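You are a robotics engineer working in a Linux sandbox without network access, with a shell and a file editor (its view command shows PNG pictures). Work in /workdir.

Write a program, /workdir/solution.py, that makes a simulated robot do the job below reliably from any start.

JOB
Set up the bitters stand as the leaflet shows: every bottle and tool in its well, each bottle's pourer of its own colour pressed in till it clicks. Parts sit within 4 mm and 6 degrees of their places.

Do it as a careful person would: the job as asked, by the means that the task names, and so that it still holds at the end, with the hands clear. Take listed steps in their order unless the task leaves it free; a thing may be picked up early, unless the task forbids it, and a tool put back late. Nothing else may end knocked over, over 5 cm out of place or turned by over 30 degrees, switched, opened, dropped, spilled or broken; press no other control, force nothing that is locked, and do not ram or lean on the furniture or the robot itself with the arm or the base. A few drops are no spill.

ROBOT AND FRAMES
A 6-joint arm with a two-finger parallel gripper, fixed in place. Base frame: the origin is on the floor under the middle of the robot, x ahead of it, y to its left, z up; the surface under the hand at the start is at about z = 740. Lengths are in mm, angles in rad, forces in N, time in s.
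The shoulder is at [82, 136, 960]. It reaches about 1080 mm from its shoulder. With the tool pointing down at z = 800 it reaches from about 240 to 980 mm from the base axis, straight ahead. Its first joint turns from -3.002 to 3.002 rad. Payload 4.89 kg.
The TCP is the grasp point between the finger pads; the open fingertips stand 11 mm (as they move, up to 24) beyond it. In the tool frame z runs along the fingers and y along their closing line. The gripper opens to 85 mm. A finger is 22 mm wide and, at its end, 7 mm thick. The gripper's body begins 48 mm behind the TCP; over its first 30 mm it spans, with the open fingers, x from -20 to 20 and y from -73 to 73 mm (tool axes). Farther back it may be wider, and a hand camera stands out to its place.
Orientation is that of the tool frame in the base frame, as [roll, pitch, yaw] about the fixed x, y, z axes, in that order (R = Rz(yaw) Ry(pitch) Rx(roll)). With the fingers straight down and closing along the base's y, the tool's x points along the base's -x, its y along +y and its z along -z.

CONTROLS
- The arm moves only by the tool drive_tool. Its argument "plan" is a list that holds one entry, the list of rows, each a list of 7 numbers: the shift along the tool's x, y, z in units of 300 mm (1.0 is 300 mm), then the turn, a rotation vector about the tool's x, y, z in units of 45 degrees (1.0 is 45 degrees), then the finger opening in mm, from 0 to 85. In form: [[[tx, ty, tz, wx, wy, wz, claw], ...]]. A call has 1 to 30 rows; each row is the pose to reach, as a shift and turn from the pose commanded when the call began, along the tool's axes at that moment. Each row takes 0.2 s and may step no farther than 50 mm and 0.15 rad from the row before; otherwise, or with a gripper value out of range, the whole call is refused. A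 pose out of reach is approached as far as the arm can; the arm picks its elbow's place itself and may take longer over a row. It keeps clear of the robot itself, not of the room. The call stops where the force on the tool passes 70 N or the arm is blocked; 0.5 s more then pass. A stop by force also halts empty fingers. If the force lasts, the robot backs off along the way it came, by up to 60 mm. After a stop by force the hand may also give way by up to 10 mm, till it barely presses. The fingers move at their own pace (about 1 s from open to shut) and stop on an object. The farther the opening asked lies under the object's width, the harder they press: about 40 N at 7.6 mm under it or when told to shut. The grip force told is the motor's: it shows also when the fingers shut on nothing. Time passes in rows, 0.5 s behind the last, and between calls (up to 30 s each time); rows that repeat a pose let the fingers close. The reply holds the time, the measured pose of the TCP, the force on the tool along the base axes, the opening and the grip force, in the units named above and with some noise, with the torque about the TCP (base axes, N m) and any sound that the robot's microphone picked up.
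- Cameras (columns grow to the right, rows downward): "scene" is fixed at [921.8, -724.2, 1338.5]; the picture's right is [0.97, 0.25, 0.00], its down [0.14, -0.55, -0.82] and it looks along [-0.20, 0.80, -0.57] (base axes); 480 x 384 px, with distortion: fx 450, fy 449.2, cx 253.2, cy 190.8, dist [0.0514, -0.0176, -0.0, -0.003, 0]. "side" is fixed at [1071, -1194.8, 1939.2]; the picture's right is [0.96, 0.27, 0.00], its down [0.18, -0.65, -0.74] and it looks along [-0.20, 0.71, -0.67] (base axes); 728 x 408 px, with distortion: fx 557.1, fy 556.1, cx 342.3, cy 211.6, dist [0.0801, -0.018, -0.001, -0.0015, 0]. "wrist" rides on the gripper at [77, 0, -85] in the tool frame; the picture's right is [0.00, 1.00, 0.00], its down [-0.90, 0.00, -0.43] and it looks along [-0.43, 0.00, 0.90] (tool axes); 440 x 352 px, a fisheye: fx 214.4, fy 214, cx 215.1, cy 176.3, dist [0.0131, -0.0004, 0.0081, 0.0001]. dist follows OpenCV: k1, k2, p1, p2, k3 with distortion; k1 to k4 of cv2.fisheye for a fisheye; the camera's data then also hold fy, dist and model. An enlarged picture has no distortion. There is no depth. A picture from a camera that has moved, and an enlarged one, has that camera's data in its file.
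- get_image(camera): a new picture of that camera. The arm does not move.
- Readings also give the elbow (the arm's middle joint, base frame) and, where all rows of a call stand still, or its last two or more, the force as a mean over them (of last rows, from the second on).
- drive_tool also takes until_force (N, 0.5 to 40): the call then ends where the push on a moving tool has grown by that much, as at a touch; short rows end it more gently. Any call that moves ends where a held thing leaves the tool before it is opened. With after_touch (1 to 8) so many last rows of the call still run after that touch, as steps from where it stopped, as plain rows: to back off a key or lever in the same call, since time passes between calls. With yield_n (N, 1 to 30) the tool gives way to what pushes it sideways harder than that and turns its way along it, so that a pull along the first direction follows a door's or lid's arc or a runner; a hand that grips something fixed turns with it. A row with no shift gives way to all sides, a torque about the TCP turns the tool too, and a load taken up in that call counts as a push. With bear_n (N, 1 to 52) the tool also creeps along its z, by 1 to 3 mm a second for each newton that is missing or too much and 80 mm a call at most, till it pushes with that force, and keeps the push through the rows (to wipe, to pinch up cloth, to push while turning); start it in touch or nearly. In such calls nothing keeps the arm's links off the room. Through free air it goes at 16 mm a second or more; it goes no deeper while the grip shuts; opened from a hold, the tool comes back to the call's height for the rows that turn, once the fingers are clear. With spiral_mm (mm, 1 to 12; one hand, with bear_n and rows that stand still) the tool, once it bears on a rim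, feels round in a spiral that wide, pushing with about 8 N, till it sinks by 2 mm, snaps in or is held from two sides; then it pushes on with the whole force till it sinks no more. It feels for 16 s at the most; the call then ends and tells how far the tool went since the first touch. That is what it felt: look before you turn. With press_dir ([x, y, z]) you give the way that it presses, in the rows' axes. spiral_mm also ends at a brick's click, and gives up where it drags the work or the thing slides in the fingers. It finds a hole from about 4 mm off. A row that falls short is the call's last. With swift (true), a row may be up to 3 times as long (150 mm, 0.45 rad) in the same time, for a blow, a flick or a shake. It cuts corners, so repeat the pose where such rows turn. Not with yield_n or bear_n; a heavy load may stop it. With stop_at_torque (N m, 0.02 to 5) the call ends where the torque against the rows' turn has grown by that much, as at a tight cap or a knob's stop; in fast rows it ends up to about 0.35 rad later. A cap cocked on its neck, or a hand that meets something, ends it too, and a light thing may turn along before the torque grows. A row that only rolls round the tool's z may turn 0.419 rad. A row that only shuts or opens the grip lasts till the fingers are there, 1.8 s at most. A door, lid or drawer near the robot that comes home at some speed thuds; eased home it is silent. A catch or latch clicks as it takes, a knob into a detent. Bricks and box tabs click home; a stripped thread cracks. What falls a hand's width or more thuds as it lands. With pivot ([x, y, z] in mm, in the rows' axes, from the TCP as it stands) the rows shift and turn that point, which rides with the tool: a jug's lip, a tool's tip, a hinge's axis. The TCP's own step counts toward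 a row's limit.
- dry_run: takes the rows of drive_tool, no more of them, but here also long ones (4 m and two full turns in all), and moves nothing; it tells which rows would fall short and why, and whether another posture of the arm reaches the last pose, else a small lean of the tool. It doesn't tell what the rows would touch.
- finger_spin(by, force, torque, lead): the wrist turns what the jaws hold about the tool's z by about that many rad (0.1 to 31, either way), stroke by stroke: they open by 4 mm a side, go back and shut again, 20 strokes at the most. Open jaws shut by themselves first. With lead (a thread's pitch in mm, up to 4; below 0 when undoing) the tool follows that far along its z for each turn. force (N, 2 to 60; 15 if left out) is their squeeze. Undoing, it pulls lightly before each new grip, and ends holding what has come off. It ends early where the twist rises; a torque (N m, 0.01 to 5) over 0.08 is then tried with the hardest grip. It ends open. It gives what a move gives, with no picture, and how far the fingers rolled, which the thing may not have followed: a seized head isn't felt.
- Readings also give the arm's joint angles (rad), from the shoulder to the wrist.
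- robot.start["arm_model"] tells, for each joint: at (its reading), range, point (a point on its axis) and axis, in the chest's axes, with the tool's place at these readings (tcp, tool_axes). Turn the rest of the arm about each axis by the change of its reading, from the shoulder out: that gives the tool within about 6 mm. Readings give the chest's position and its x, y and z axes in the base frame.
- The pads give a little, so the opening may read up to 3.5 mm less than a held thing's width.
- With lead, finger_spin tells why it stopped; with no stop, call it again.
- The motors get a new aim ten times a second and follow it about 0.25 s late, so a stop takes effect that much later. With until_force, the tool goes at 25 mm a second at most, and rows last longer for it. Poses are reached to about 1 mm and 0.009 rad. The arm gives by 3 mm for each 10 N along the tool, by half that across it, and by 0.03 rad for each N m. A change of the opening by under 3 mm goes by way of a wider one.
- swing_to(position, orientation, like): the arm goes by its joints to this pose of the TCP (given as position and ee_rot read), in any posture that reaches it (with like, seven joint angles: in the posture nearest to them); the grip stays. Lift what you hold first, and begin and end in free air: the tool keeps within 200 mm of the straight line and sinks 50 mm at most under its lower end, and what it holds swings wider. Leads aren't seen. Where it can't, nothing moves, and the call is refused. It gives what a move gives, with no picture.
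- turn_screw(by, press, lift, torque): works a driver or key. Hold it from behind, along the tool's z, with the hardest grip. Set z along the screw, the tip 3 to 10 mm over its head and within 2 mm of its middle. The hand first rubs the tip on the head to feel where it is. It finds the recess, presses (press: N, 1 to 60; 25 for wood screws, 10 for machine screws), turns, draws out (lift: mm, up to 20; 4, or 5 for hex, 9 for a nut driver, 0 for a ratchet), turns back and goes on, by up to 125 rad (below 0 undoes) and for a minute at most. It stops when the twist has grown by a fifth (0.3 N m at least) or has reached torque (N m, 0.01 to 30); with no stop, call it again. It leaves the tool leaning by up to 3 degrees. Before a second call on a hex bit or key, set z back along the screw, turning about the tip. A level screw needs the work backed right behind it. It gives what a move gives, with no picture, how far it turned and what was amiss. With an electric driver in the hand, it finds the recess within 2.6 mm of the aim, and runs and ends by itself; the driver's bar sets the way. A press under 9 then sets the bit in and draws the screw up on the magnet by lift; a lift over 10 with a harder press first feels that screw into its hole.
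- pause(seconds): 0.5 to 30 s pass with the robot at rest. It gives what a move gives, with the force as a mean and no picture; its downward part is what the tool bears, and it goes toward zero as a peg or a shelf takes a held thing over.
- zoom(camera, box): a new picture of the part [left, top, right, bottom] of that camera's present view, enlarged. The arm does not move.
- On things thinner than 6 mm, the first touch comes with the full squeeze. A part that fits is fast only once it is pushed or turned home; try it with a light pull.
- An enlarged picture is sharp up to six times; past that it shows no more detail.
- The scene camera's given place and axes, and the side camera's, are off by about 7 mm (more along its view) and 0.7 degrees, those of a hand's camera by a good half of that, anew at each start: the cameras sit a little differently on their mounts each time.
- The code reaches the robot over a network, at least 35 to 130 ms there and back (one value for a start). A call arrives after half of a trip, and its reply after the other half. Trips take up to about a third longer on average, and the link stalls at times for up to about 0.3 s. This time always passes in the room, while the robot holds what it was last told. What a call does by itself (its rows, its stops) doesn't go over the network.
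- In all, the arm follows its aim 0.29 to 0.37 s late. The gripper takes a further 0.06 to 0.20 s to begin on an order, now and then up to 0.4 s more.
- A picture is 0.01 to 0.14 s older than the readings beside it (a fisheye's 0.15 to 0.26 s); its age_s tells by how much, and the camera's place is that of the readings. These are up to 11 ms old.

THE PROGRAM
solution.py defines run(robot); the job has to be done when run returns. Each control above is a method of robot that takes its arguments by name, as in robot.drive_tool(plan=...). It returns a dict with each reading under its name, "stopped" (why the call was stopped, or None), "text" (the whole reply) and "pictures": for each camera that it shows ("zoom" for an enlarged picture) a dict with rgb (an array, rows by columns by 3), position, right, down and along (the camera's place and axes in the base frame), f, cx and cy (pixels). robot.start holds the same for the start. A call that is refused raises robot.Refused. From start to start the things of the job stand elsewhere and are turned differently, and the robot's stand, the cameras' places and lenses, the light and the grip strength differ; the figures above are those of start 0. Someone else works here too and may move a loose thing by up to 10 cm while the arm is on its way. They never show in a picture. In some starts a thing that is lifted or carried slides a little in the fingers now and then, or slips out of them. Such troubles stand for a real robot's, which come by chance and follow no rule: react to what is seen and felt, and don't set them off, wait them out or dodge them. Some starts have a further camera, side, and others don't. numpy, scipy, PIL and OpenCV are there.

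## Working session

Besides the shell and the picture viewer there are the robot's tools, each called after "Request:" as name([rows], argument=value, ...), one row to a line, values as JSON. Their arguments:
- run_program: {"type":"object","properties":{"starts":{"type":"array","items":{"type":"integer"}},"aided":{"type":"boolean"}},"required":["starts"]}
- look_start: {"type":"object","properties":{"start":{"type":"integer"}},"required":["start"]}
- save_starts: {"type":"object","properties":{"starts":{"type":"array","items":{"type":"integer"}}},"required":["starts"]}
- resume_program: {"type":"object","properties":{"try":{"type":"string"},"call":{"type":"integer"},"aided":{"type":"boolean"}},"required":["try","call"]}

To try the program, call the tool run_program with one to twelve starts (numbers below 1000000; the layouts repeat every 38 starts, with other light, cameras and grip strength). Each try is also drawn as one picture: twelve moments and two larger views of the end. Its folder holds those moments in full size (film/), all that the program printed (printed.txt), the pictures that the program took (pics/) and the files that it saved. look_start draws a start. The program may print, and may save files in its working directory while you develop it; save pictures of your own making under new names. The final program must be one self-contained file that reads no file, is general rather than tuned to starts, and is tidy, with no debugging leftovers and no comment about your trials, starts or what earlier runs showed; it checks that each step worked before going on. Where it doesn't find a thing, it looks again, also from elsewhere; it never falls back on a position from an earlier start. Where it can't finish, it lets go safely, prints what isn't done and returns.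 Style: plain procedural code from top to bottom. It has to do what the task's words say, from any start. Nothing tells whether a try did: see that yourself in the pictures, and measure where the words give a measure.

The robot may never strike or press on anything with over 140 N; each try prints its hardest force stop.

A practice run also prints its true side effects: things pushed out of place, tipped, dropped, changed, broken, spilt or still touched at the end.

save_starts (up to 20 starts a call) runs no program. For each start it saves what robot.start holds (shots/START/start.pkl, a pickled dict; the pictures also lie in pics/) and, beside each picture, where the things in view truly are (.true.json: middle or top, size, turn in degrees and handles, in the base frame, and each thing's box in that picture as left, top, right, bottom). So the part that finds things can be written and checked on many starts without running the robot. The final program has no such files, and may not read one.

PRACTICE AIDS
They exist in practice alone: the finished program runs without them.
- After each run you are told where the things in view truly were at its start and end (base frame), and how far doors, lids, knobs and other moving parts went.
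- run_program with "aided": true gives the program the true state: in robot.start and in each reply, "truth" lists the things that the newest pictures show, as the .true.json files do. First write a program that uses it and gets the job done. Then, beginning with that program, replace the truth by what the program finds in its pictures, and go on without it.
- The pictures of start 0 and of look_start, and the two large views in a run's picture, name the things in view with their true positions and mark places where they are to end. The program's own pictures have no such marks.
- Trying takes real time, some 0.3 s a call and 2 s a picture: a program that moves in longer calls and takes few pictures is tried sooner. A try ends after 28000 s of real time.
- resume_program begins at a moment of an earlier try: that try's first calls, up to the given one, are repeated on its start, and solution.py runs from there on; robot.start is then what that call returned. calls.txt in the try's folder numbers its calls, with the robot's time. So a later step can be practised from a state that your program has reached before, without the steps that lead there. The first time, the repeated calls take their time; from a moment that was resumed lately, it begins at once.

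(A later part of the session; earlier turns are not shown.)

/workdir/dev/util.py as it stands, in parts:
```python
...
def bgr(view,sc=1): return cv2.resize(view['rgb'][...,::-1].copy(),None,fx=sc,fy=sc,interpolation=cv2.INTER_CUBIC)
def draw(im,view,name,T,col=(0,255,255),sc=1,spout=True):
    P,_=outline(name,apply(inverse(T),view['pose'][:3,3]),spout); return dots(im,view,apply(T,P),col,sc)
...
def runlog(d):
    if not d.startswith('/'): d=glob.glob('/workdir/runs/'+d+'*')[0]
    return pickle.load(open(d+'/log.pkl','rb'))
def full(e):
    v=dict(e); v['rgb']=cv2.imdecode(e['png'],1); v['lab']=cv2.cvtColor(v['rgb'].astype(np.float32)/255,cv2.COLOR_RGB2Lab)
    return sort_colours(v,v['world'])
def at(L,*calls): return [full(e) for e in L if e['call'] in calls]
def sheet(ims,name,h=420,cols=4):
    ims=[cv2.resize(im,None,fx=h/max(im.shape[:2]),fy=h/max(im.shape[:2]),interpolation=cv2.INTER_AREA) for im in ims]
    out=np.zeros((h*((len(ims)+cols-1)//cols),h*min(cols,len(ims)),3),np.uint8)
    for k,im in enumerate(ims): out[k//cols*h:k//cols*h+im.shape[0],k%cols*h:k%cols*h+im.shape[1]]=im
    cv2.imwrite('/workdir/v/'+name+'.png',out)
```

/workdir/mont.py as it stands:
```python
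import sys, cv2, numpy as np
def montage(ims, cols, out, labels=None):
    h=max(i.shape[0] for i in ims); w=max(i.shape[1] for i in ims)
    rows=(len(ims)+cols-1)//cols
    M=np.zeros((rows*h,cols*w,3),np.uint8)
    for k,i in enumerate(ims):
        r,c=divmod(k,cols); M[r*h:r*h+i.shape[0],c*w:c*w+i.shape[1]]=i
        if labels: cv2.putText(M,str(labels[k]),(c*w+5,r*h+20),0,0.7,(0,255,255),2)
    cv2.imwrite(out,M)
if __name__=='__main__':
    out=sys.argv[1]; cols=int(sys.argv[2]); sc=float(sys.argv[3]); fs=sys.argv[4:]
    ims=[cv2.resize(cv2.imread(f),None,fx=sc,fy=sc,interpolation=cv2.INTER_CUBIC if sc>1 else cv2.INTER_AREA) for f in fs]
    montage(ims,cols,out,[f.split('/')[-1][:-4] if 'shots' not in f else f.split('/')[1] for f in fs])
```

Request:
run_program(starts=[0,3,7,17], aided=true)

```text
start 0: the program ran to its end; ended at 599 s after 283 calls; force stops 0; side effects: blue pourer is still touched; picture: runs/012_start0/film.png
truly, at the start (base frame, mm): bitters stand middle [784.0, 81.0, 760.0], turned -43.0 degrees; small orange bottle middle [557.0, 107.0, 802.0], turned 179.0 degrees; small green bottle middle [545.0, 211.0, 802.0], turned -42.0 degrees; small purple bottle middle [625.0, 57.0, 802.0], turned -42.0 degrees; small blue bottle middle [472.0, 158.0, 802.0], turned -156.0 degrees; thimble measure middle [818.0, -175.0, 778.0], turned 54.0 degrees; citrus mister middle [959.0, -207.0, 791.0], turned -46.0 degrees; wooden muddler middle [847.0, -242.0, 808.0], turned 142.0 degrees; orange pourer middle [769.0, -134.0, 773.0], turned 13.0 degrees; green pourer middle [908.0, -163.0, 773.0], turned -78.0 degrees; purple pourer middle [908.0, -56.0, 759.0], turned 157.0 degrees; blue pourer middle [898.0,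 -293.0, 773.0], turned -132.0 degrees
truly, at the end (base frame, mm): bitters stand middle [784.0, 81.0, 760.0], turned -43.0 degrees; small orange bottle middle [725.0, 189.0, 810.0], turned 180.0 degrees; small green bottle middle [782.0, 135.0, 810.0], turned -55.0 degrees; small purple bottle middle [837.0, 81.0, 810.0], turned -132.0 degrees; small blue bottle middle [894.0, 28.0, 810.0], turned -169.0 degrees; thimble measure middle [818.0, -175.0, 778.0], turned 54.0 degrees; citrus mister middle [959.0, -207.0, 791.0], turned -46.0 degrees; wooden muddler middle [847.0, -242.0, 808.0], turned 142.0 degrees; orange pourer middle [725.0, 189.0, 889.0], turned -47.0 degrees; green pourer middle [782.0, 135.0, 889.0], turned -45.0 degrees; purple pourer middle [837.0, 81.0, 889.0], turned -44.0 degrees; blue pourer middle [897.0, -291.0, 962.0], turned -132.0 degrees; pourer block middle [990.0, -106.0, 753.0], turned -45.0 degrees; bitters leaflet middle [1021.0, 123.0, 873.0], turned -45.0 degrees

    put_back(job)
    ~~~~~~~~^^^^^
  File "solution.py", line 1760, in g
    r=f(*a,**k)
  File "solution.py", line 1578, in put_back
    seat = plan_release(name, job["in_hand"], job["width"], spots, world, job["tcp"])[1]
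           ~~~~~~~~~~~~^^^^^^^^^^^^^^^^^^^^^^^^^^^^^^^^^^^^^^^^^^^^^^^^^^^^^^^^^^^^^^
  File "solution.py", line 1170, in plan_release
    (firm, loose), best, roll = surroundings(world, name), (np.inf, None), angles_for(near)[5]
                                                                           ~~~~~~~~~~~~~~~~^^^
TypeError: 'NoneType' object is not subscriptable

calls 283 pictures 93 real 988

start 3: the program ran to its end; ended at 853 s after 465 calls; force stops 0; side effects: none; picture: runs/012_start3/film.png
truly, at the start (base frame, mm): bitters stand middle [714.0, -85.0, 760.0], turned -45.0 degrees; small orange bottle middle [709.0, -298.0, 802.0], turned -178.0 degrees; small green bottle middle [758.0, 160.0, 802.0], turned 26.0 degrees; small purple bottle middle [554.0, -137.0, 802.0], turned 7.0 degrees; small blue bottle middle [588.0, 124.0, 802.0], turned -38.0 degrees; thimble measure middle [604.0, -224.0, 778.0], turned 68.0 degrees; citrus mister middle [824.0, -426.0, 791.0], turned -178.0 degrees; wooden muddler middle [740.0, -370.0, 808.0], turned 134.0 degrees; orange pourer middle [816.0, -219.0, 771.0], turned 156.0 degrees; green pourer middle [919.0, -198.0, 782.0], turned -45.0 degrees; purple pourer middle [787.0, -327.0, 773.0], turned -173.0 degrees; blue pourer middle [991.0, -285.0, 773.0], turned 65.0 degrees
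truly, at the end (base frame, mm): bitters stand middle [714.0, -85.0, 760.0], turned -45.0 degrees; small orange bottle middle [660.0, 25.0, 810.0], turned 19.0 degrees; small green bottle middle [714.0, -29.0, 810.0], turned 14.0 degrees; small purple bottle middle [770.0, -85.0, 810.0], turned 24.0 degrees; small blue bottle middle [825.0, -140.0, 810.0], turned -61.0 degrees; thimble measure middle [628.0, -62.0, 786.0], turned 82.0 degrees; citrus mister middle [683.0, -116.0, 799.0], turned -169.0 degrees; wooden muddler middle [738.0, -171.0, 816.0], turned 152.0 degrees; orange pourer middle [660.0, 25.0, 889.0], turned -45.0 degrees; green pourer middle [714.0, -29.0, 889.0], turned -46.0 degrees; purple pourer middle [770.0, -85.0, 889.0], turned -47.0 degrees; blue pourer middle [825.0, -140.0, 889.0], turned -45.0 degrees; bitters leaflet middle [959.0, -32.0, 873.0], turned -44.0 degrees; pourer block middle [919.0, -247.0, 753.0], turned -45.0 degrees
Done: all parts are in their places.
calls 465 pictures 141 real 1355

start 7: the program ran to its end; ended at 877 s after 433 calls; force stops 0; side effects: none; picture: runs/012_start7/film.png
truly, at the start (base frame, mm): bitters stand middle [611.0, -32.0, 760.0], turned -46.0 degrees; small orange bottle middle [534.0, -159.0, 802.0], turned -179.0 degrees; small green bottle middle [413.0, 174.0, 802.0], turned -170.0 degrees; small purple bottle middle [452.0, -60.0, 802.0], turned -156.0 degrees; small blue bottle middle [532.0, 185.0, 802.0], turned 77.0 degrees; thimble measure middle [621.0, -228.0, 778.0], turned 98.0 degrees; citrus mister middle [738.0, -233.0, 791.0], turned 133.0 degrees; wooden muddler middle [793.0, -294.0, 808.0], turned 107.0 degrees; orange pourer middle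 [701.0, -292.0, 773.0], turned -40.0 degrees; green pourer middle [940.0, -208.0, 773.0], turned 140.0 degrees; purple pourer middle [772.0, -61.0, 755.0], turned -142.0 degrees; blue pourer middle [885.0, -185.0, 782.0], turned -49.0 degrees; pourer block middle [836.0, -182.0, 753.0], turned -49.0 degrees
truly, at the end (base frame, mm): bitters stand middle [611.0, -32.0, 760.0], turned -46.0 degrees; small orange bottle middle [559.0, 79.0, 810.0], turned -151.0 degrees; small green bottle middle [611.0, 22.0, 810.0], turned 170.0 degrees; small purple bottle middle [666.0, -35.0, 810.0], turned -128.0 degrees; small blue bottle middle [718.0, -90.0, 810.0], turned 45.0 degrees; thimble measure middle [525.0, -5.0, 786.0], turned 128.0 degrees; citrus mister middle [579.0, -63.0, 799.0], turned 146.0 degrees; wooden muddler middle [631.0, -118.0, 816.0], turned 121.0 degrees; orange pourer middle [559.0, 79.0, 889.0], turned -45.0 degrees; green pourer middle [611.0, 22.0, 889.0], turned -47.0 degrees; purple pourer middle [666.0, -35.0, 889.0], turned -47.0 degrees; blue pourer middle [718.0, -90.0, 889.0], turned -45.0 degrees; bitters leaflet middle [890.0, 47.0, 873.0], turned -44.0 degrees; pourer block middle [836.0, -182.0, 753.0], turned -49.0 degrees
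Done: all parts are in their places.
calls 433 pictures 143 real 1432

start 17: the program ran to its end; ended at 1084 s after 485 calls; force stops 0; side effects: none; picture: runs/012_start17/film.png
truly, at the start (base frame, mm): bitters stand middle [655.0, -13.0, 760.0], turned -46.0 degrees; small orange bottle middle [674.0, 214.0, 802.0], turned 60.0 degrees; small green bottle middle [545.0, 220.0, 802.0], turned 88.0 degrees; small purple bottle middle [494.0, -68.0, 802.0], turned 78.0 degrees; small blue bottle middle [380.0, 120.0, 802.0], turned 58.0 degrees; thimble measure middle [633.0, -268.0, 778.0], turned 83.0 degrees; citrus mister middle [582.0, -209.0, 791.0], turned 5.0 degrees; wooden muddler middle [711.0, -304.0, 808.0], turned 151.0 degrees; orange pourer middle [788.0, -283.0, 773.0], turned 126.0 degrees; green pourer middle [641.0, -186.0, 773.0], turned 71.0 degrees; purple pourer middle [692.0, -257.0, 755.0], turned 118.0 degrees; blue pourer middle [784.0, -227.0, 755.0], turned 12.0 degrees; bitters leaflet middle [884.0, 51.0, 873.0], turned -44.0 degrees
truly, at the end (base frame, mm): bitters stand middle [655.0, -13.0, 760.0], turned -46.0 degrees; small orange bottle middle [599.0, 97.0, 810.0], turned 59.0 degrees; small green bottle middle [655.0, 43.0, 810.0], turned 87.0 degrees; small purple bottle middle [708.0, -16.0, 810.0], turned 91.0 degrees; small blue bottle middle [763.0, -72.0, 810.0], turned 69.0 degrees; thimble measure middle [569.0, 11.0, 786.0], turned 96.0 degrees; citrus mister middle [622.0, -43.0, 799.0], turned 19.0 degrees; wooden muddler middle [677.0, -101.0, 816.0], turned 166.0 degrees; orange pourer middle [599.0, 97.0, 889.0], turned -50.0 degrees; green pourer middle [655.0, 43.0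, 889.0], turned -47.0 degrees; purple pourer middle [708.0, -16.0, 889.0], turned -44.0 degrees; blue pourer middle [763.0, -72.0, 889.0], turned -46.0 degrees; bitters leaflet middle [884.0, 51.0, 873.0], turned -44.0 degrees; pourer block middle [845.0, -171.0, 753.0], turned -46.0 degrees; green coupling middle [817.0, 348.0, 749.0], turned 136.0 degrees
Done: all parts are in their places.
calls 485 pictures 159 real 1765
```

```bash
cd /workdir; cat > tr.sh <<'EOF'
#!/bin/bash
# condensed trace: tr.sh RUN [from-pattern]
f=$(ls -d /workdir/runs/$1)/trace.txt
sed -e 's/stopped in row \([0-9]*\): the force on the tool changed by as much a*/touch r\1/' -e 's/ pourer/P/g; s/ bottle/B/g; s/ lean 0.0//; s/ tilt 0\b//; s/  */ /g; s/\[ /[/g; s/ r[0-9]*\]/]/' $f | grep -v -e 'set_up' -e ' carry \[' | awk -v a=${2:-0} -v b=${3:-99999} '{ if ($0 ~ /^\[/) {n=substr($1,2)+0}; if (n>=a && n<=b) print }' | cut -c1-170
EOF
chmod +x tr.sh; ./tr.sh 012_start0 135 | head -70
```

```text
[139 269s] measure 1v 0.97 orangeP [768.8 -133.3 740. ] yaw 14 err [-0.2 0.7 0.5] yaw 13.0
[139 269s] grip > orangeP cost 1.1 w30 open 48
[146 287s] grip True w30.1 tcp err [-0.2 0.3 0.2]
[148 290s] fit_held 1v 0.88 orangeP [769.7 -131.7 883.6] lean 0.1 yaw 16 err [-0.4 1.2 0.1] yaw 13.0 change [0.2 0.4 0.3]
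[151 297s] fit_held 1v 0.93 orangeP [724.6 189.5 895.9] lean 0.1 yaw -43 err [0.6 1.5 0.4] yaw -47.0 change [-0.3 0.6 0.1]
[155 300s] ~ touch r7 ['heard: snap'] [726.6 189.2 894.8] [-0.1, 0.4, 0.7] w 30.1
[155 302s] lower left 0.7 xy [0.5 -0.1] F [-1.63 0.75 5.82] M [0.02, 0.01, -0.02]
[158 306s] measure 1v 0.96 orangeP [725.7 190. 855.1] yaw -44 err [0.7 1. -0.4] yaw -47.0
[158 306s] confirm_seated orangeP True
[158 306s] fetch > greenP
[163 314s] measure 1v 0.95 greenP [909.1 -162.2 740. ] yaw -78 err [1.1 0.8 0.5] yaw -78.0
[163 314s] grip > greenP cost 0.9 w30 open 48
[169 330s] grip True w29.4 tcp err [0. 0. 0.6]
[171 333s] fit_held 1v 0.93 greenP [910. -160.7 882.7] yaw -76 err [1. 1.3 0.2] yaw -79.0 change [0.3 0.9 0.2]
[171 333s] carry NONE
[171 333s] put_back > 
[175 343s] ~ touch r8 [] [619.7 9. 779.9] [0.0, 0.4, 0.8] w 29.4
[175 346s] lower left 0.2 xy [-0. -0.2] F [0. 0.4 0.8] M [0.03, 0.0, -0.02]
[177 350s] fetch > greenP
[182 354s] measure 1v 0.95 greenP [619.8 10. 740. ] yaw -80 err [0.8 1. 0.5] yaw -81.0
[182 354s] grip > greenP cost 0.9 w30 open 48
[187 370s] grip True w29.1 tcp err [-0.6 -0.1 0.1]
[189 373s] fit_held 1v 0.95 greenP [619.9 9.2 883.7] lean 0.3 yaw -78 err [0.8 0.3 0.2] tilt 1 yaw -80.0 change [-0.1 0.7 -0.1]
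[191 378s] fit_held 1v 0.97 greenP [784.3 136.8 895.1] lean 0.1 yaw -43 err [0.3 1.9 0.6] yaw -45.0 change [0.6 0.4 0.1]
[194 380s] ~ touch r7 ['heard: snap'] [782.1 135.3 894.8] [0.6, -0.1, -0.4] w 29.1
[194 382s] lower left 0.5 xy [-0.5 0.8] F [-0.41 -1.29 6.28] M [0.0, -0.07, 0.0]
[197 386s] measure 1v 0.52 greenP [782.8 136.4 855.2] yaw -44 err [0.8 1.4 -0.3] yaw -45.0
[197 386s] examine > greenP
[200 394s] measure 2v 0.65 greenP [782.6 136.1 855.5] yaw -44 err [0.6 1.1 -0. ] yaw -45.0
[200 394s] confirm_seated greenP True
[200 394s] fetch > purpleP
[205 403s] measure 1v 0.86 purpleP [928.2 -78.8 745.9] lean 66.1 yaw 158 err [0.2 0.4 0.5] tilt 67 yaw 157.0
[209 419s] measure 2v 0.76 purpleP [927.8 -78.7 747. ] lean 65.3 yaw 154 err [0. 0.4 2. ] tilt 67 yaw 157.0
[215 447s] measure 3v 0.72 purpleP [927.6 -79. 747.3] lean 65.5 yaw 146 err [-0.1 0.3 2.2] tilt 67 yaw 157.0
[215 447s] grip > purpleP cost 7.6 w30 open 48 tilt 9
[222 477s] grip True w29.2 tcp err [0.3 0.2 -0.2]
[224 480s] fit_held 1v 0.96 purpleP [928.7 -79.4 897.9] lean 65.9 yaw 155 err [-0.1 0.9 0.6] tilt 66 yaw 158.0 change [-0. 0.3 -0.8]
[227 487s] fit_held 1v 0.97 purpleP [838.9 83. 894. ] lean 0.8 yaw 46 err [-0.2 -0.4 0.5] yaw 47.0 change [0.6 0.9 -0. ]
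[233 493s] ~ touch r6 ['heard: snap'] [825.5 73.6 887.9] [2.2, 1.3, -2.9] w 29.2
[233 495s] lower left 0.8 xy [-0.2 0.2] F [2.2 1.3 -2.9] M [0.11, -0.15, 0.0]
[236 499s] measure 1v 0.32 purpleP [838.2 82.8 855.2] yaw 48 err [1.2 1.8 -0.3] yaw 47.0
[236 499s] examine > purpleP
[238 504s] measure 2v 0.66 purpleP [837.7 82.6 855.3] yaw 48 err [0.7 1.6 -0.2] yaw 47.0
[238 504s] confirm_seated purpleP False
[238 504s] twist_and_press > purpleP
[243 511s] measure 1v 0.60 purpleP [837.7 82.6 855.1] yaw 144 err [0.7 1.6 -0.4] yaw 47.0
[247 521s] measure 2v 0.71 purpleP [837.1 82.2 855.4] yaw 48 err [0.1 1.2 -0.1] yaw 47.0
[251 529s] measure 3v 0.67 purpleP [837. 82.1 855.3] yaw 48 err [0. 1.1 -0.2] yaw 47.0
[251 529s] grip > purpleP cost -1.6 w30 open 42
[260 548s] grip True w29.7 tcp err [-0.5 0.1 0. ]
[264 555s] measure 1v 0.59 purpleP [837.6 83. 855.1] yaw -42 err [0.6 2. -0.4] yaw -44.0
[264 555s] examine > purpleP
[267 564s] measure 2v 0.51 purpleP [837.6 83. 855.2] yaw -42 err [0.6 2. -0.3] yaw -44.0
[267 564s] confirm_seated purpleP True
[267 564s] fetch > blueP
[272 574s] measure 1v 0.99 blueP [898.8 -292.9 740. ] yaw -132 err [0.8 0.1 0.5] yaw -132.0
[272 574s] grip > blueP cost 1.0 w30 open 48
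[280 593s] grip True w29.1 tcp err [0.5 -0.4 -0.4]
[282 596s] fit_held 1v 0.94 blueP [899. -292.5 883.5] lean 0.2 yaw -132 err [1.1 0.6 -0. ] yaw -132.0 change [0.9 0.4 0.1]
[282 596s] carry NONE
[282 596s] put_back > 
[283 598s] Traceback (most recent call last):
 File "solution.py", line 1788, in run
 try: _run(Spy(robot))
 ~~~~^^^^^^^^^^^^
 File "solution.py", line 1712, in run
 ~~~~~~^^^^^^^^^^^
 File "solution.py", line 1760, in g
 r=f(*a,**k)
 fetch(job, name)
```

```bash
cd /workdir && ./tr.sh 012_start17 125 420 | grep -v -e 'lower left -*0\.' -e 'touch r10'
```

```text
[127 248s] grip True w29.4 tcp err [0.6 -0.3 -0.8]
[129 251s] fit_held 1v 0.93 orangeP [788. -284. 884.3] lean 0.3 yaw 122 err [-0. -0.8 0.8] yaw 126.0 change [-0.3 0.6 0.4]
[132 259s] fit_held 1v 0.97 orangeP [598.1 97.3 896.3] lean 0.3 yaw -38 err [-0.8 0.5 0.8] yaw -42.0 change [-1.1 0.1 0. ]
[133 259s] locate_fixed block [777.6 -38.9 740. ] yaw -131 err [-67.4 132.1 0.5] 0.37
[137 264s] ~ touch r6 ['heard: snap'] [599.3 97.5 894. ] [0.1, 0.8, 1.8] w 29.4
[137 266s] lower left 1.0 xy [0.2 0.2] F [0.1 0.8 1.8] M [0.0, -0.02, -0.03]
[140 270s] measure 1v 0.94 orangeP [598.1 97.5 855.1] yaw -48 err [-0.9 0.5 -0.4] yaw -50.0
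[140 270s] confirm_seated orangeP True
[140 270s] fetch > greenP
[145 276s] measure 1v 1.00 greenP [640.2 -185.7 740. ] yaw 72 err [-0.8 0.3 0.5] yaw 71.0
[145 276s] grip > greenP cost 1.2 w30 open 48
[151 292s] grip True w29.1 tcp err [0.7 -0.2 0.1]
[153 295s] fit_held 1v 0.94 greenP [640.7 -184.9 882.3] lean 0.3 yaw 72 err [-0.2 0.1 0.8] yaw 71.0 change [-0.5 1. 0.5]
[153 295s] carry NONE
[153 295s] put_back > 
[157 306s] ~ touch r8 [] [540.9 209.7 779.4] [0.0, 0.4, 0.7] w 29.1
[159 313s] fetch > greenP
[164 317s] measure 1v 0.99 greenP [540. 210.1 740. ] yaw 102 err [-1. 0.1 0.5] yaw 101.0
[164 317s] grip > greenP cost 1.2 w30 open 48
[171 335s] grip True w29.2 tcp err [-0.4 0.3 -0.2]
[173 338s] fit_held 1v 0.97 greenP [539. 210.6 884.8] lean 0.1 yaw 102 err [-1.1 0.6 0.3] yaw 101.0 change [-0.7 0.5 0.4]
[176 346s] fit_held 1v 0.97 greenP [652.9 43. 895.4] lean 0.3 yaw -46 err [-0.2 0.2 0.9] yaw -47.0 change [-1. -0.2 0.1]
[187 358s] ~ touch r7 ['heard: snap'] [655. 43. 894.6] [-0.6, -0.7, -0.2] w 29.2
[190 363s] measure 1v 0.78 greenP [654.5 42.5 855.2] yaw 40 err [-0.5 -0.5 -0.3] yaw -47.0
[190 363s] examine > greenP
[193 372s] measure 2v 0.71 greenP [654.2 42.8 855.4] yaw -48 err [-0.8 -0.2 -0.1] yaw -47.0
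[193 372s] confirm_seated greenP True
[193 372s] fetch > purpleP
[197 379s] measure 1v 0.88 purpleP [721.2 -241.2 755. ] lean 89.7 yaw 119 err [-0.3 -0.1 0.2] tilt 90 yaw 118.0
[200 390s] locate_fixed leaflet [956.1 -63.3 740. ] yaw 6 err [72.1 -114.3 -0.5] 0.62
[201 390s] measure 2v 0.82 purpleP [721.3 -241.3 756. ] lean 90.1 yaw 119 err [-0.2 -0.2 0.9] tilt 90 yaw 118.0
[204 426s] locate_fixed leaflet [856.4 -95.5 740. ] yaw -16 err [-27.6 -146.5 -0.5] 0.00
[204 426s] locate_fixed block [790.2 -228.1 740. ] yaw -151 err [-54.8 -57.1 0.5] 0.00
[205 426s] measure 3v 0.88 purpleP [721.4 -241.6 755.7] lean 90.2 yaw 119 err [-0.1 -0.4 0.6] tilt 90 yaw 118.0
[205 426s] grip > purpleP cost 2.9 w30 open 41 tilt 26
[214 452s] grip True w29.7 tcp err [-0.4 -0. 0.3]
[216 455s] fit_held 1v 0.94 purpleP [722.2 -241.6 911.1] lean 89.7 yaw 118 err [-0.4 -0.5 1.2] tilt 90 yaw 118.0 change [-0.1 0.2 0. ]
[216 455s] carry NONE
[216 455s] put_back > 
[219 491s] ~ touch r8 [] [709.4 -255.8 772.2] [0.6, 0.0, 2.0] w 29.7
[219 493s] lower left 4.3 xy [-0.5 0.4] F [0.6 0. 2. ] M [-0.01, 0.01, -0.01]
[221 498s] fetch > purpleP
[224 503s] locate_fixed leaflet [914.7 -62.2 740. ] yaw 32 err [30.7 -113.2 -0.5] 0.34
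[225 503s] measure 1v 0.89 purpleP [723.6 -247.1 755.3] lean 89.9 yaw -62 err [-0.3 -0.3 0.3] tilt 90 yaw -63.0
[228 515s] locate_fixed leaflet [960.1 -127.3 740. ] yaw -125 err [76.1 -178.3 -0.5] 0.00
[229 515s] measure 2v 0.88 purpleP [723.4 -246.8 755.5] lean 90.0 yaw -62 err [-0.5 -0. 0.6] tilt 90 yaw -63.0
[232 551s] locate_fixed leaflet [832.2 -99.2 740. ] yaw -144 err [-51.8 -150.2 -0.5] 0.00
[233 551s] measure 3v 0.87 purpleP [723.4 -246.7 755.1] lean 88.8 yaw -55 err [-0.5 0.1 0.8] tilt 90 yaw -63.0
[233 551s] grip > purpleP cost 4.8 w30 open 41 tilt 26
[242 579s] grip True w30.1 tcp err [-0.2 0.4 -0.3]
[244 582s] fit_held 1v 0.95 purpleP [722.5 -243.9 906.9] lean 88.4 yaw -2 err [-0.3 -0.2 2.9] tilt 90 yaw -62.0 change [-0.1 0.5 1. ]
[248 594s] fit_held 1v 0.94 purpleP [564.7 220.9 777.7] lean 89.8 yaw -9 err [-1.3 -0.1 2.8] tilt 91 yaw -91.0 change [-0.2 -0. 0.1]
[249 594s] locate_fixed leaflet [899.7 40.1 740. ] yaw -45 err [15.7 -10.9 -0.5] 1.00
[249 594s] locate_fixed block [718.2 -297.4 740. ] yaw -4 err [-126.8 -126.4 0.5] 0.00
[251 597s] fit_held 1v 0.96 purpleP [559.4 220.3 776.3] lean 90.0 yaw -63 err [-1.5 0.2 2.4] tilt 92 yaw -81.0 change [-0.3 -0.2 0. ]
[252 597s] locate_fixed block [718.2 -297.4 740. ] yaw -4 err [-126.8 -126.4 0.5] 0.00
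[253 597s] ~ touch r7 [] [545.7 213.3 773.4] [-0.8, -0.6, -0.9] w 29.7
[253 600s] lower left 1.5 xy [-2.7 0.5] F [-0.8 -0.6 -0.9] M [0.02, 0.0, -0.01]
[255 605s] fetch > purpleP
[259 610s] locate_fixed leaflet [896.1 45.7 740. ] yaw -44 err [12.1 -5.3 -0.5] 0.54
[260 610s] measure 1v 0.90 purpleP [559.2 220.4 754.5] lean 89.7 yaw -62 err [-0.7 0.3 -0.3] tilt 90 yaw -63.0
[263 622s] locate_fixed block [844.2 -105.4 740. ] yaw -51 err [-0.8 65.6 0.5] 0.00
[264 622s] measure 2v 0.75 purpleP [559.2 220.5 754.5] lean 89.6 yaw -62 err [-0.7 0.3 -0.3] tilt 90 yaw -63.0
[268 636s] locate_fixed leaflet [973.8 107.1 740. ] yaw -22 err [89.8 56.1 -0.5] 0.28
[268 636s] locate_fixed block [718.2 -297.4 740. ] yaw -4 err [-126.8 -126.4 0.5] 0.00
[269 636s] measure 3v 0.80 purpleP [559.2 220.4 754.2] lean 89.6 yaw -62 err [-0.6 0.2 -0.6] tilt 90 yaw -63.0
[269 636s] grip > purpleP cost 5.0 w30 open 48 tilt 34
[277 660s] grip True w29.7 tcp err [0.2 0.1 0. ]
[279 663s] fit_held 1v 0.97 purpleP [559. 220.5 910.6] lean 90.3 yaw -64 err [-0.9 0.4 0.5] tilt 90 yaw -63.0 change [0.1 0.3 1.8]
[282 670s] fit_held 1v 0.93 purpleP [706.1 -15.6 894.8] yaw -46 err [0.1 -0.6 0.3] yaw -44.0 change [-0.6 0. -0. ]
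[283 670s] locate_fixed leaflet [806.8 147.4 740. ] yaw 82 err [-77.2 96.4 -0.5] 0.00
[283 670s] locate_fixed block [736.2 -51.4 740. ] yaw -45 err [-108.8 119.6 0.5] 0.00
[286 674s] ~ touch r6 ['heard: snap'] [722.5 -24.3 890.8] [0.7, 0.6, -1.3] w 29.7
[289 679s] measure 1v 0.84 purpleP [708.6 -15.7 855.1] yaw -46 err [0.6 0.3 -0.4] yaw -44.0
[289 679s] confirm_seated purpleP True
[289 679s] fetch > blueP
[293 686s] locate_fixed leaflet [886.9 53.8 740. ] yaw -44 err [2.9 2.8 -0.5] 0.62
[294 686s] measure 1v 0.54 blueP [786.6 -241.2 751.1] lean 89.3 yaw -167 err [-4.8 18.5 -3.5] tilt 90 yaw 12.0
[297 695s] measure 2v 0.87 blueP [776.8 -195.4 754. ] lean 89.5 yaw 15 err [-0.2 -1.2 -0.7] tilt 90 yaw 12.0
[301 726s] measure 3v 0.82 blueP [776.7 -195.4 754. ] lean 89.5 yaw 15 err [-0.3 -1.1 -0.7] tilt 90 yaw 12.0
[301 726s] grip > blueP cost 6.1 w9 open 27
[307 749s] grip True w9.2 tcp err [0.7 0. -0.6]
[309 752s] fit_held 1v 0.95 blueP [777.3 -194. 903.1] lean 89.3 yaw -171 err [-0.5 0.3 0.5] tilt 90 yaw 12.0 change [-0.6 0.4 1. ]
[313 764s] fit_held 1v 0.95 blueP [554.6 191.9 777.4] lean 90.1 yaw -138 err [-0.7 -0.1 0.3] tilt 91 yaw -139.0 change [-1.2 0. -0.1]
[314 764s] locate_fixed leaflet [770.7 163.5 740. ] yaw 136 err [-113.3 112.5 -0.5] 0.63
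[314 764s] locate_fixed block [718.2 -297.4 740. ] yaw -4 err [-126.8 -126.4 0.5] 0.00
[316 768s] fit_held 1v 0.93 blueP [563.5 204. 778.6] lean 89.6 yaw -106 err [-1.4 0.2 0.8] tilt 90 yaw -109.0 change [0.1 0.4 0.4]
[317 768s] locate_fixed leaflet [670.7 211.5 740. ] yaw -66 err [-213.3 160.5 -0.5] 0.00
[317 768s] locate_fixed block [718.2 -297.4 740. ] yaw -4 err [-126.8 -126.4 0.5] 0.00
[318 768s] ~ touch r7 [] [519.7 219. 772.7] [0.2, 0.9, 0.0] w 9.2
[320 776s] fetch > blueP
[324 783s] locate_fixed leaflet [884.9 56.2 740. ] yaw -44 err [0.9 5.2 -0.5] 0.64
[325 783s] measure 1v 0.91 blueP [562.4 203.4 754.4] lean 89.5 yaw -105 err [-1.5 -0.3 -0.3] tilt 90 yaw -108.0
[327 791s] locate_fixed leaflet [828.9 140.2 740. ] yaw -35 err [-55.1 89.2 -0.5] 0.00
[327 791s] locate_fixed block [718.2 -297.4 740. ] yaw -4 err [-126.8 -126.4 0.5] 0.00
[328 791s] measure 2v 0.81 blueP [562.7 204.1 753.7] lean 88.9 yaw -102 err [-1.3 0. -0.7] tilt 90 yaw -108.0
[332 804s] measure 3v 0.84 blueP [562.5 203.7 753.6] lean 89.0 yaw -103 err [-1.5 -0.2 -0.8] tilt 90 yaw -108.0
[332 804s] grip > blueP cost 4.6 w30 open 48 tilt 52
[338 826s] grip True w29.2 tcp err [0.5 0.5 0.2]
[340 829s] fit_held 1v 0.98 blueP [559.6 203.3 911.7] lean 88.8 yaw -102 err [-2.3 0.6 1.4] tilt 90 yaw -108.0 change [-0.8 -0.2 1.7]
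[343 839s] fit_held 1v 0.97 blueP [762.2 -72.6 895.1] lean 0.5 yaw -48 err [1.4 -1.8 1.6] tilt 2 yaw -44.0 change [0.3 -0.2 -0.4]
[346 843s] fit_held 1v 0.98 blueP [761.8 -71.8 895.4] lean 0.2 yaw -76 err [0.8 -2.7 1.9] tilt 2 yaw -72.0 change [-0. -0.2 0.1]
[353 849s] ~ touch r6 ['heard: snap'] [767.9 -78.6 896.3] [1.1, -0.1, 0.3] w 29.2
[353 851s] lower left 2.3 xy [-0. 0.3] F [1.1 -0.1 0.3] M [0.07, 0.01, 0.01]
[356 855s] measure 1v 0.67 blueP [762.9 -70.5 855.1] yaw -74 err [-1.1 0.5 -0.4] yaw -72.0
[356 855s] examine > blueP
[358 861s] measure 2v 0.68 blueP [763. -70.6 855.2] yaw -72 err [-1. 0.4 -0.3] yaw -72.0
[358 861s] confirm_seated blueP False
[358 861s] twist_and_press > blueP
[363 869s] measure 1v 0.65 blueP [763.2 -70. 855.1] yaw -72 err [-0.8 1. -0.4] yaw -72.0
[367 878s] measure 2v 0.62 blueP [763.2 -70.3 855.4] yaw -72 err [-0.8 0.7 -0.1] yaw -72.0
[371 884s] measure 3v 0.61 blueP [763.6 -71.2 855.3] yaw -72 err [-0.4 -0.2 -0.2] yaw -72.0
[371 884s] grip > blueP cost 0.5 w30 open 42
[385 906s] grip True w29.2 tcp err [-0.3 0.1 0.2]
[389 912s] measure 1v 0.79 blueP [763.3 -71.9 855.1] yaw -46 err [0.3 0.1 -0.4] yaw -46.0
[389 912s] confirm_seated blueP True
[389 912s] fetch > muddler
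[394 919s] measure 1v 0.97 muddler [711.2 -304.2 740. ] yaw -0 err [0.2 -0.2 0.5]
[394 919s] grip > muddler cost 0.0 w21 open 39
[400 930s] grip True w20.4 tcp err [-0.3 -0.8 -0.4]
[402 932s] fit_held 1v 0.94 muddler [712.3 -304.3 792.9] lean 0.2 yaw 0 err [0.3 -0.5 -0.6] change [0.4 0.2 -0.1]
[404 936s] fit_held 1v 0.97 muddler [676.1 -100.2 803. ] lean 0.1 yaw 14 err [0.1 -0.3 -0.5] change [-0.4 0.5 0.2]
[411 945s] measure 1v 0.98 muddler [676.9 -100.8 748. ] yaw -0 err [-0.1 0.2 0.5]
[411 945s] confirm_seated muddler True
[411 945s] fetch > mister
[416 951s] measure 1v 0.89 mister [581.4 -209.2 740. ] yaw -0 err [-0.6 -0.2 0. ]
[416 951s] grip > mister cost 0.0 w32 open 50
```

```bash
cd /workdir && cat > odd.py <<'EOF'
import sys,re,glob,numpy as np
for pat in sys.argv[1:]:
  for d in sorted(glob.glob('/workdir/runs/'+pat)):
    print('==',d.split('/')[-1]); out=[]
    try: lines=open(d+'/trace.txt').read().splitlines()
    except FileNotFoundError: continue
    for l in lines:
        s=re.sub(r'stopped in row (\d+): the force on the tool changed by as much a?',r'touch r\1',l).replace(' pourer','P').replace(' bottle','B').replace(' lean 0.0','')
        s=re.sub(r' +',' ',re.sub(r' \d+s r\d+\]',']',s)).replace('[ ','['); s=re.sub(r' tilt 0\b','',s)
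        odd=any(k in s for k in ('NONE','FAILED','put_back','search_again','make_room','twist_and','False','REFUSED','Error','check_parts','File '))
        m=re.search(r'err \[([^\]]*)\]',s)
        if m and 'tcp err' not in s:
            e=np.array(m.group(1).split(),float)
            if np.abs(e).max()>(12 if 'leaflet' in s else 3): odd=True
        if 'locate_fixed' in s and int(s[1:s.index(']')])>30: odd=True
        m=re.search(r'(measure|fit_held) \dv ([\d.]+)',s)
        if m and float(m.group(2))<0.5: odd=True
        y=re.findall(r'yaw (-?[\d.]+)',s)
        if m and len(y)==2 and abs((float(y[0])-float(y[1])+180)%360-180)>4: odd=True
        m=re.search(r'lower left (-?[\d.]+)',s)
        if m and abs(float(m.group(1)))>2.5: odd=True
        m=re.search(r'grip > .* cost (-?[\d.]+)',s)
        if m and float(m.group(1))>3.5: odd=True
        if ' ~ ' in s and ('touch' not in s or ('heard' in s and 'snap' not in s)): odd=True
        m=re.search(r'change \[([^\]]*)\]',s)
        if m and np.abs(np.array(m.group(1).split(),float)).max()>2.5: odd=True
        if odd: print(s[:165])
EOF
python3 odd.py 012_start3 012_start7 | grep -v locate_fixed; python3 odd.py 012_start3 012_start7 012_start0| grep locate_fixed | grep -v ' 0\.[0-4].$'
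```

```text
== 012_start3
 0.64 greenB [760.2 165.9 740. ] yaw -0 err [2.2 5.9 0.5]
 0.88 orangeP [820. -222.1 740. ] yaw 0 err [4. -3.1 2.5] tilt 36 yaw 156.0
[34] fit_held 1v 0.79 orangeB [660.1 28.6 802.3] lean 0.5 yaw 30 err [0.1 1.1 4.8] change [0.2 0.8 -0.7]
[35] check_parts ['greenB']
 0.76 greenB [775.9 175.1 740. ] yaw -0 err [17.9 15.1 0.5]
[45] lower left 3.4 xy [-0.6 0.9] F [-0.5 -0.4 -2.2] M [-0.01, 0.02, -0.01]
[46] lower left 3.3 xy [-0.3 1. ] F [0.6 0.3 -2. ] M [0.02, 0.01, -0.02]
[53] check_parts ['greenB']
[58] measure 1v 0.49 greenB [760.3 157.1 740. ] yaw 0 err [2.3 -2.9 0.5]
[79] check_parts ['orangeP']
 0.49 orangeP [743.4 -142.2 785.3] lean 63.1 yaw -118 err [-81. 48.2 29.5] tilt 36 yaw 156.0
[134] check_parts ['orangeP']
 0.84 orangeP [819.4 -222. 740. ] yaw -0 err [3.4 -3. 2.5] tilt 36 yaw 156.0
[162] measure 1v 0.86 orangeP [818.9 -220.2 740. ] yaw 72 err [2.9 -1.2 2.5] tilt 36 yaw 156.0
[173] fit_held 1v 0.80 orangeP [827. -229.9 884.7] lean 24.4 yaw 35 err [2.2 -0.1 1.2] tilt 37 yaw 152.0 change [9.6 -8.1 1.8]
[174] fit_held 2v 0.52 orangeP [817.7 -221.4 883.7] lean 2.7 yaw 26 err [1.6 -0.4 3.2] tilt 37 yaw 152.0 change [0.3 0.3 0.8]
[174] fit_held 1v 0.54 orangeP [824.9 -227.8 884.4] lean 18.1 yaw -9 err [2.5 -0.5 2.3] tilt 37 yaw 152.0 change [7.2 -6.3 0.7]
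[176] fit_held 1v 0.69 orangeP [657.6 25.9 895.5] lean 1.6 yaw -81 err [1.5 -1.2 3. ] tilt 19 yaw 115.0 change [-0.2 0.2 0.4]
[179] fit_held 1v 0.77 orangeP [659.8 24.4 895.3] lean 3.1 yaw -85 err [2.5 -0.3 2.7] tilt 18 yaw 151.0 change [1.5 -1.5 -0.1]
[182] fit_held 1v 0.87 orangeP [659.5 25.7 894.6] lean 2.3 yaw -1 err [2.1 0.8 2.1] tilt 15 yaw -169.0 change [1.3 0.1 -0.2]
[185] fit_held 1v 0.94 orangeP [658.6 24.8 895. ] lean 2.8 yaw -43 err [1.5 0. 1.4] tilt 13 yaw 146.0 change [1. -0.8 -0.5]
[191] lower left 5.4 xy [0.4 0.8] F [-0.5 -0.1 -0.5] M [-0.02, 0.0, 0.02]
[192] lower left 2.7 xy [0.5 0.3] F [-0.4 -0.8 1.1] M [-0.02, 0.05, 0.02]
[196] measure 1v 0.00 orangeP [668.3 32.2 748. ] yaw -180 err [8.3 7.2 -107.5] yaw 144.0
[199] confirm_seated orangeP False
[199] twist_and_press > orangeP
[227] confirm_seated orangeP False
[227] twist_and_press > orangeP
[320] fit_held 1v 0.95 blueP [827.4 -139.6 893.9] lean 0.4 yaw -57 err [0.6 -0.5 0.4] yaw -47.0 change [0.1 0.7 -1. ]
[332] confirm_seated blueP False
[332] twist_and_press > blueP
[387] ~ stopped in row 12: the held thing left the tool; the command ['heard: thud'] [803.3 -292.8 1000.3] [0.4, -0.8, -1.7] w 0.0
[387] travel FAILED
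[387] carry NONE
[390] search_again > ['mister']
[401] check_parts ['mister']
== 012_start7
[155] fit_held 1v 0.90 greenP [939.7 -207.8 885.3] lean 0.5 yaw 144 err [-0.1 -0.5 -0.2] tilt 1 yaw 139.0 change [0.5 -0.2 -0. ]
[171] confirm_seated greenP False
[171] twist_and_press > greenP
[192] measure 1v 0.87 purpleP [792.1 -86.7 755.3] lean 89.5 yaw 37 err [-0.3 -0.2 0.6] tilt 90 yaw -142.0
[201] grip > purpleP cost 3.9 w12 open 30 tilt 9
[230] grip > purpleP cost 3.9 w30 open 48 tilt 52
[242] fit_held 1v 0.98 purpleP [663.8 -34.9 895.4] lean 0.5 yaw -86 err [-0.2 2.4 1.9] tilt 1 yaw -52.0 change [-0.6 0.7 -0.4]
[245] fit_held 1v 0.95 purpleP [665. -34.1 895.5] lean 0.1 yaw -20 err [-1. 2.9 2. ] tilt 2 yaw -27.0 change [-0.2 0.2 0.3]
[248] fit_held 1v 0.96 purpleP [664.4 -34.2 896.1] lean 0.2 yaw -88 err [-0.7 2.8 1.6] tilt 2 yaw -54.0 change [-0.2 -0.4 -0. ]
[251] fit_held 1v 0.95 purpleP [664.3 -33.3 895.4] lean 0.3 yaw -19 err [-1.8 2.8 1.9] tilt 2 yaw -27.0 change [-0.2 0.3 -0. ]
[253] carry NONE
[253] put_back > 
[272] grip > purpleP cost 4.2 w30 open 48 tilt 52
[284] fit_held 1v 0.97 purpleP [662.6 -33.7 895.1] lean 0.3 yaw -39 err [0.5 2.4 1.6] tilt 1 yaw -53.0 change [-0.6 0.5 0.2]
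[296] confirm_seated purpleP False
[296] twist_and_press > purpleP
[396] measure 1v 0.39 mister [579.2 -62.3 748. ] yaw 0 err [0.2 0.7 0. ]
[180] locate_fixed leaflet [1015.6 74. 740. ] yaw -154 err [56.6 106. -0.5] 0.56
[203] locate_fixed leaflet [961.3 -27.1 740. ] yaw -44 err [2.3 4.9 -0.5] 0.88
[212] locate_fixed leaflet [799.8 112.8 740. ] yaw -136 err [-90.2 65.8 -0.5] 0.77
[221] locate_fixed leaflet [892.4 53.4 740. ] yaw -44 err [2.4 6.4 -0.5] 0.74
```

```bash
cd /workdir/dev && cat > t9.py <<'EOF'
from util import *
L=runlog('012_start17'); L0=runlog('012_start0')
V=[(v,'purple pourer') for v in at(L,244,248)]+[(v,'green pourer') for v in at(L,190)]+[(v,'orange pourer') for v in at(L,132,140)]+[(v,'blue pourer') for v in at(L,294,309)]+[(v,'purple pourer') for v in at(L0,243)]
sheet([draw(bgr(v),v,n,v['world'][n]) for v,n in V],'a1',400)
EOF
python3 t9.py
```

```text
(no output)
```

View /workdir/v/a1.png

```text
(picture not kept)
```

```bash
cd /workdir; ./tr.sh 012_start3 370 425 | grep -v 'locate_fixed'; cd dev; cat > t9.py <<'EOF'
from util import *
L=runlog('012_start3')
V=[(v,'orange pourer') for v in at(L,162,173,174,185)]+[(v,'green bottle') for v in at(L,35,53,58)]
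print([(v['call'],v['camera']) for v,n in V])
ims=[draw(bgr(v),v,n,v['world'][n]) for v,n in V]
V=[e for e in L if 385<e['call']<402 and e['camera']=='scene']
ims+=[bgr(full(e)) for e in V[:1]]
sheet(ims,'a1',400)
EOF
python3 t9.py
```

```text
[372 682s] measure 1v 0.95 muddler [739.2 -170.8 748. ] yaw -0 err [1.2 0.2 0.5]
[372 682s] confirm_seated muddler True
[372 682s] fetch > mister
[377 689s] measure 1v 0.98 mister [825.1 -425.7 740. ] yaw -0 err [1.1 0.3 0. ]
[377 689s] grip > mister cost 0.0 w32 open 50
[384 704s] grip True w31.8 tcp err [-0.1 -0.5 -0.3]
[386 707s] fit_held 1v 0.95 mister [824.5 -423. 852.9] lean 0.4 yaw 0 err [0.6 0.7 -0.1] change [0.8 1. 0.1]
[387 707s] ~ stopped in row 12: the held thing left the tool; the command ['heard: thud'] [803.3 -292.8 1000.3] [0.4, -0.8, -1.7] w 0.0
[387 710s] travel FAILED
[387 710s] carry NONE
[390 715s] search_again > ['mister']
[401 739s] check_parts ['mister']
[401 739s] search_parts 
 0.70 mister [821.3 -357.9 740. ] yaw 0 err [0.3 0.1 -0. ]
[401 739s] fetch > mister
[406 748s] measure 1v 0.74 mister [821.1 -356.9 740. ] yaw -0 err [0.1 1.1 -0. ]
[406 748s] grip > mister cost 0.0 w32 open 50
[413 765s] grip True w32.1 tcp err [0.3 -0.2 0. ]
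[415 767s] fit_held 1v 0.98 mister [818. -357.3 852.6] yaw -0 err [0. 0.8 0.6] change [-0.3 -0.1 0.4]
[418 775s] fit_held 1v 0.99 mister [684.4 -115.9 799.9] lean 0.2 yaw 14 err [-0.7 0.3 0.9] change [0.3 -0.2 0.1]
[422 779s] ~ touch r10 [] [682.4 -115.5 820.5] [0.9, -0.5, 0.4] w 32.1
[422 781s] lower left 0.3 xy [0.1 0.1] F [-0.8 0.45 3.51] M [-0.02, -0.02, 0.01]
[425 786s] measure 1v 0.81 mister [682.5 -115.5 748. ] yaw 0 err [-0.5 0.5 0. ]
[425 786s] confirm_seated mister True
[425 786s] fetch > thimble
[(162, 'wrist'), (173, 'wrist'), (174, 'scene'), (185, 'wrist'), (35, 'wrist'), (53, 'scene'), (58, 'wrist')]
```

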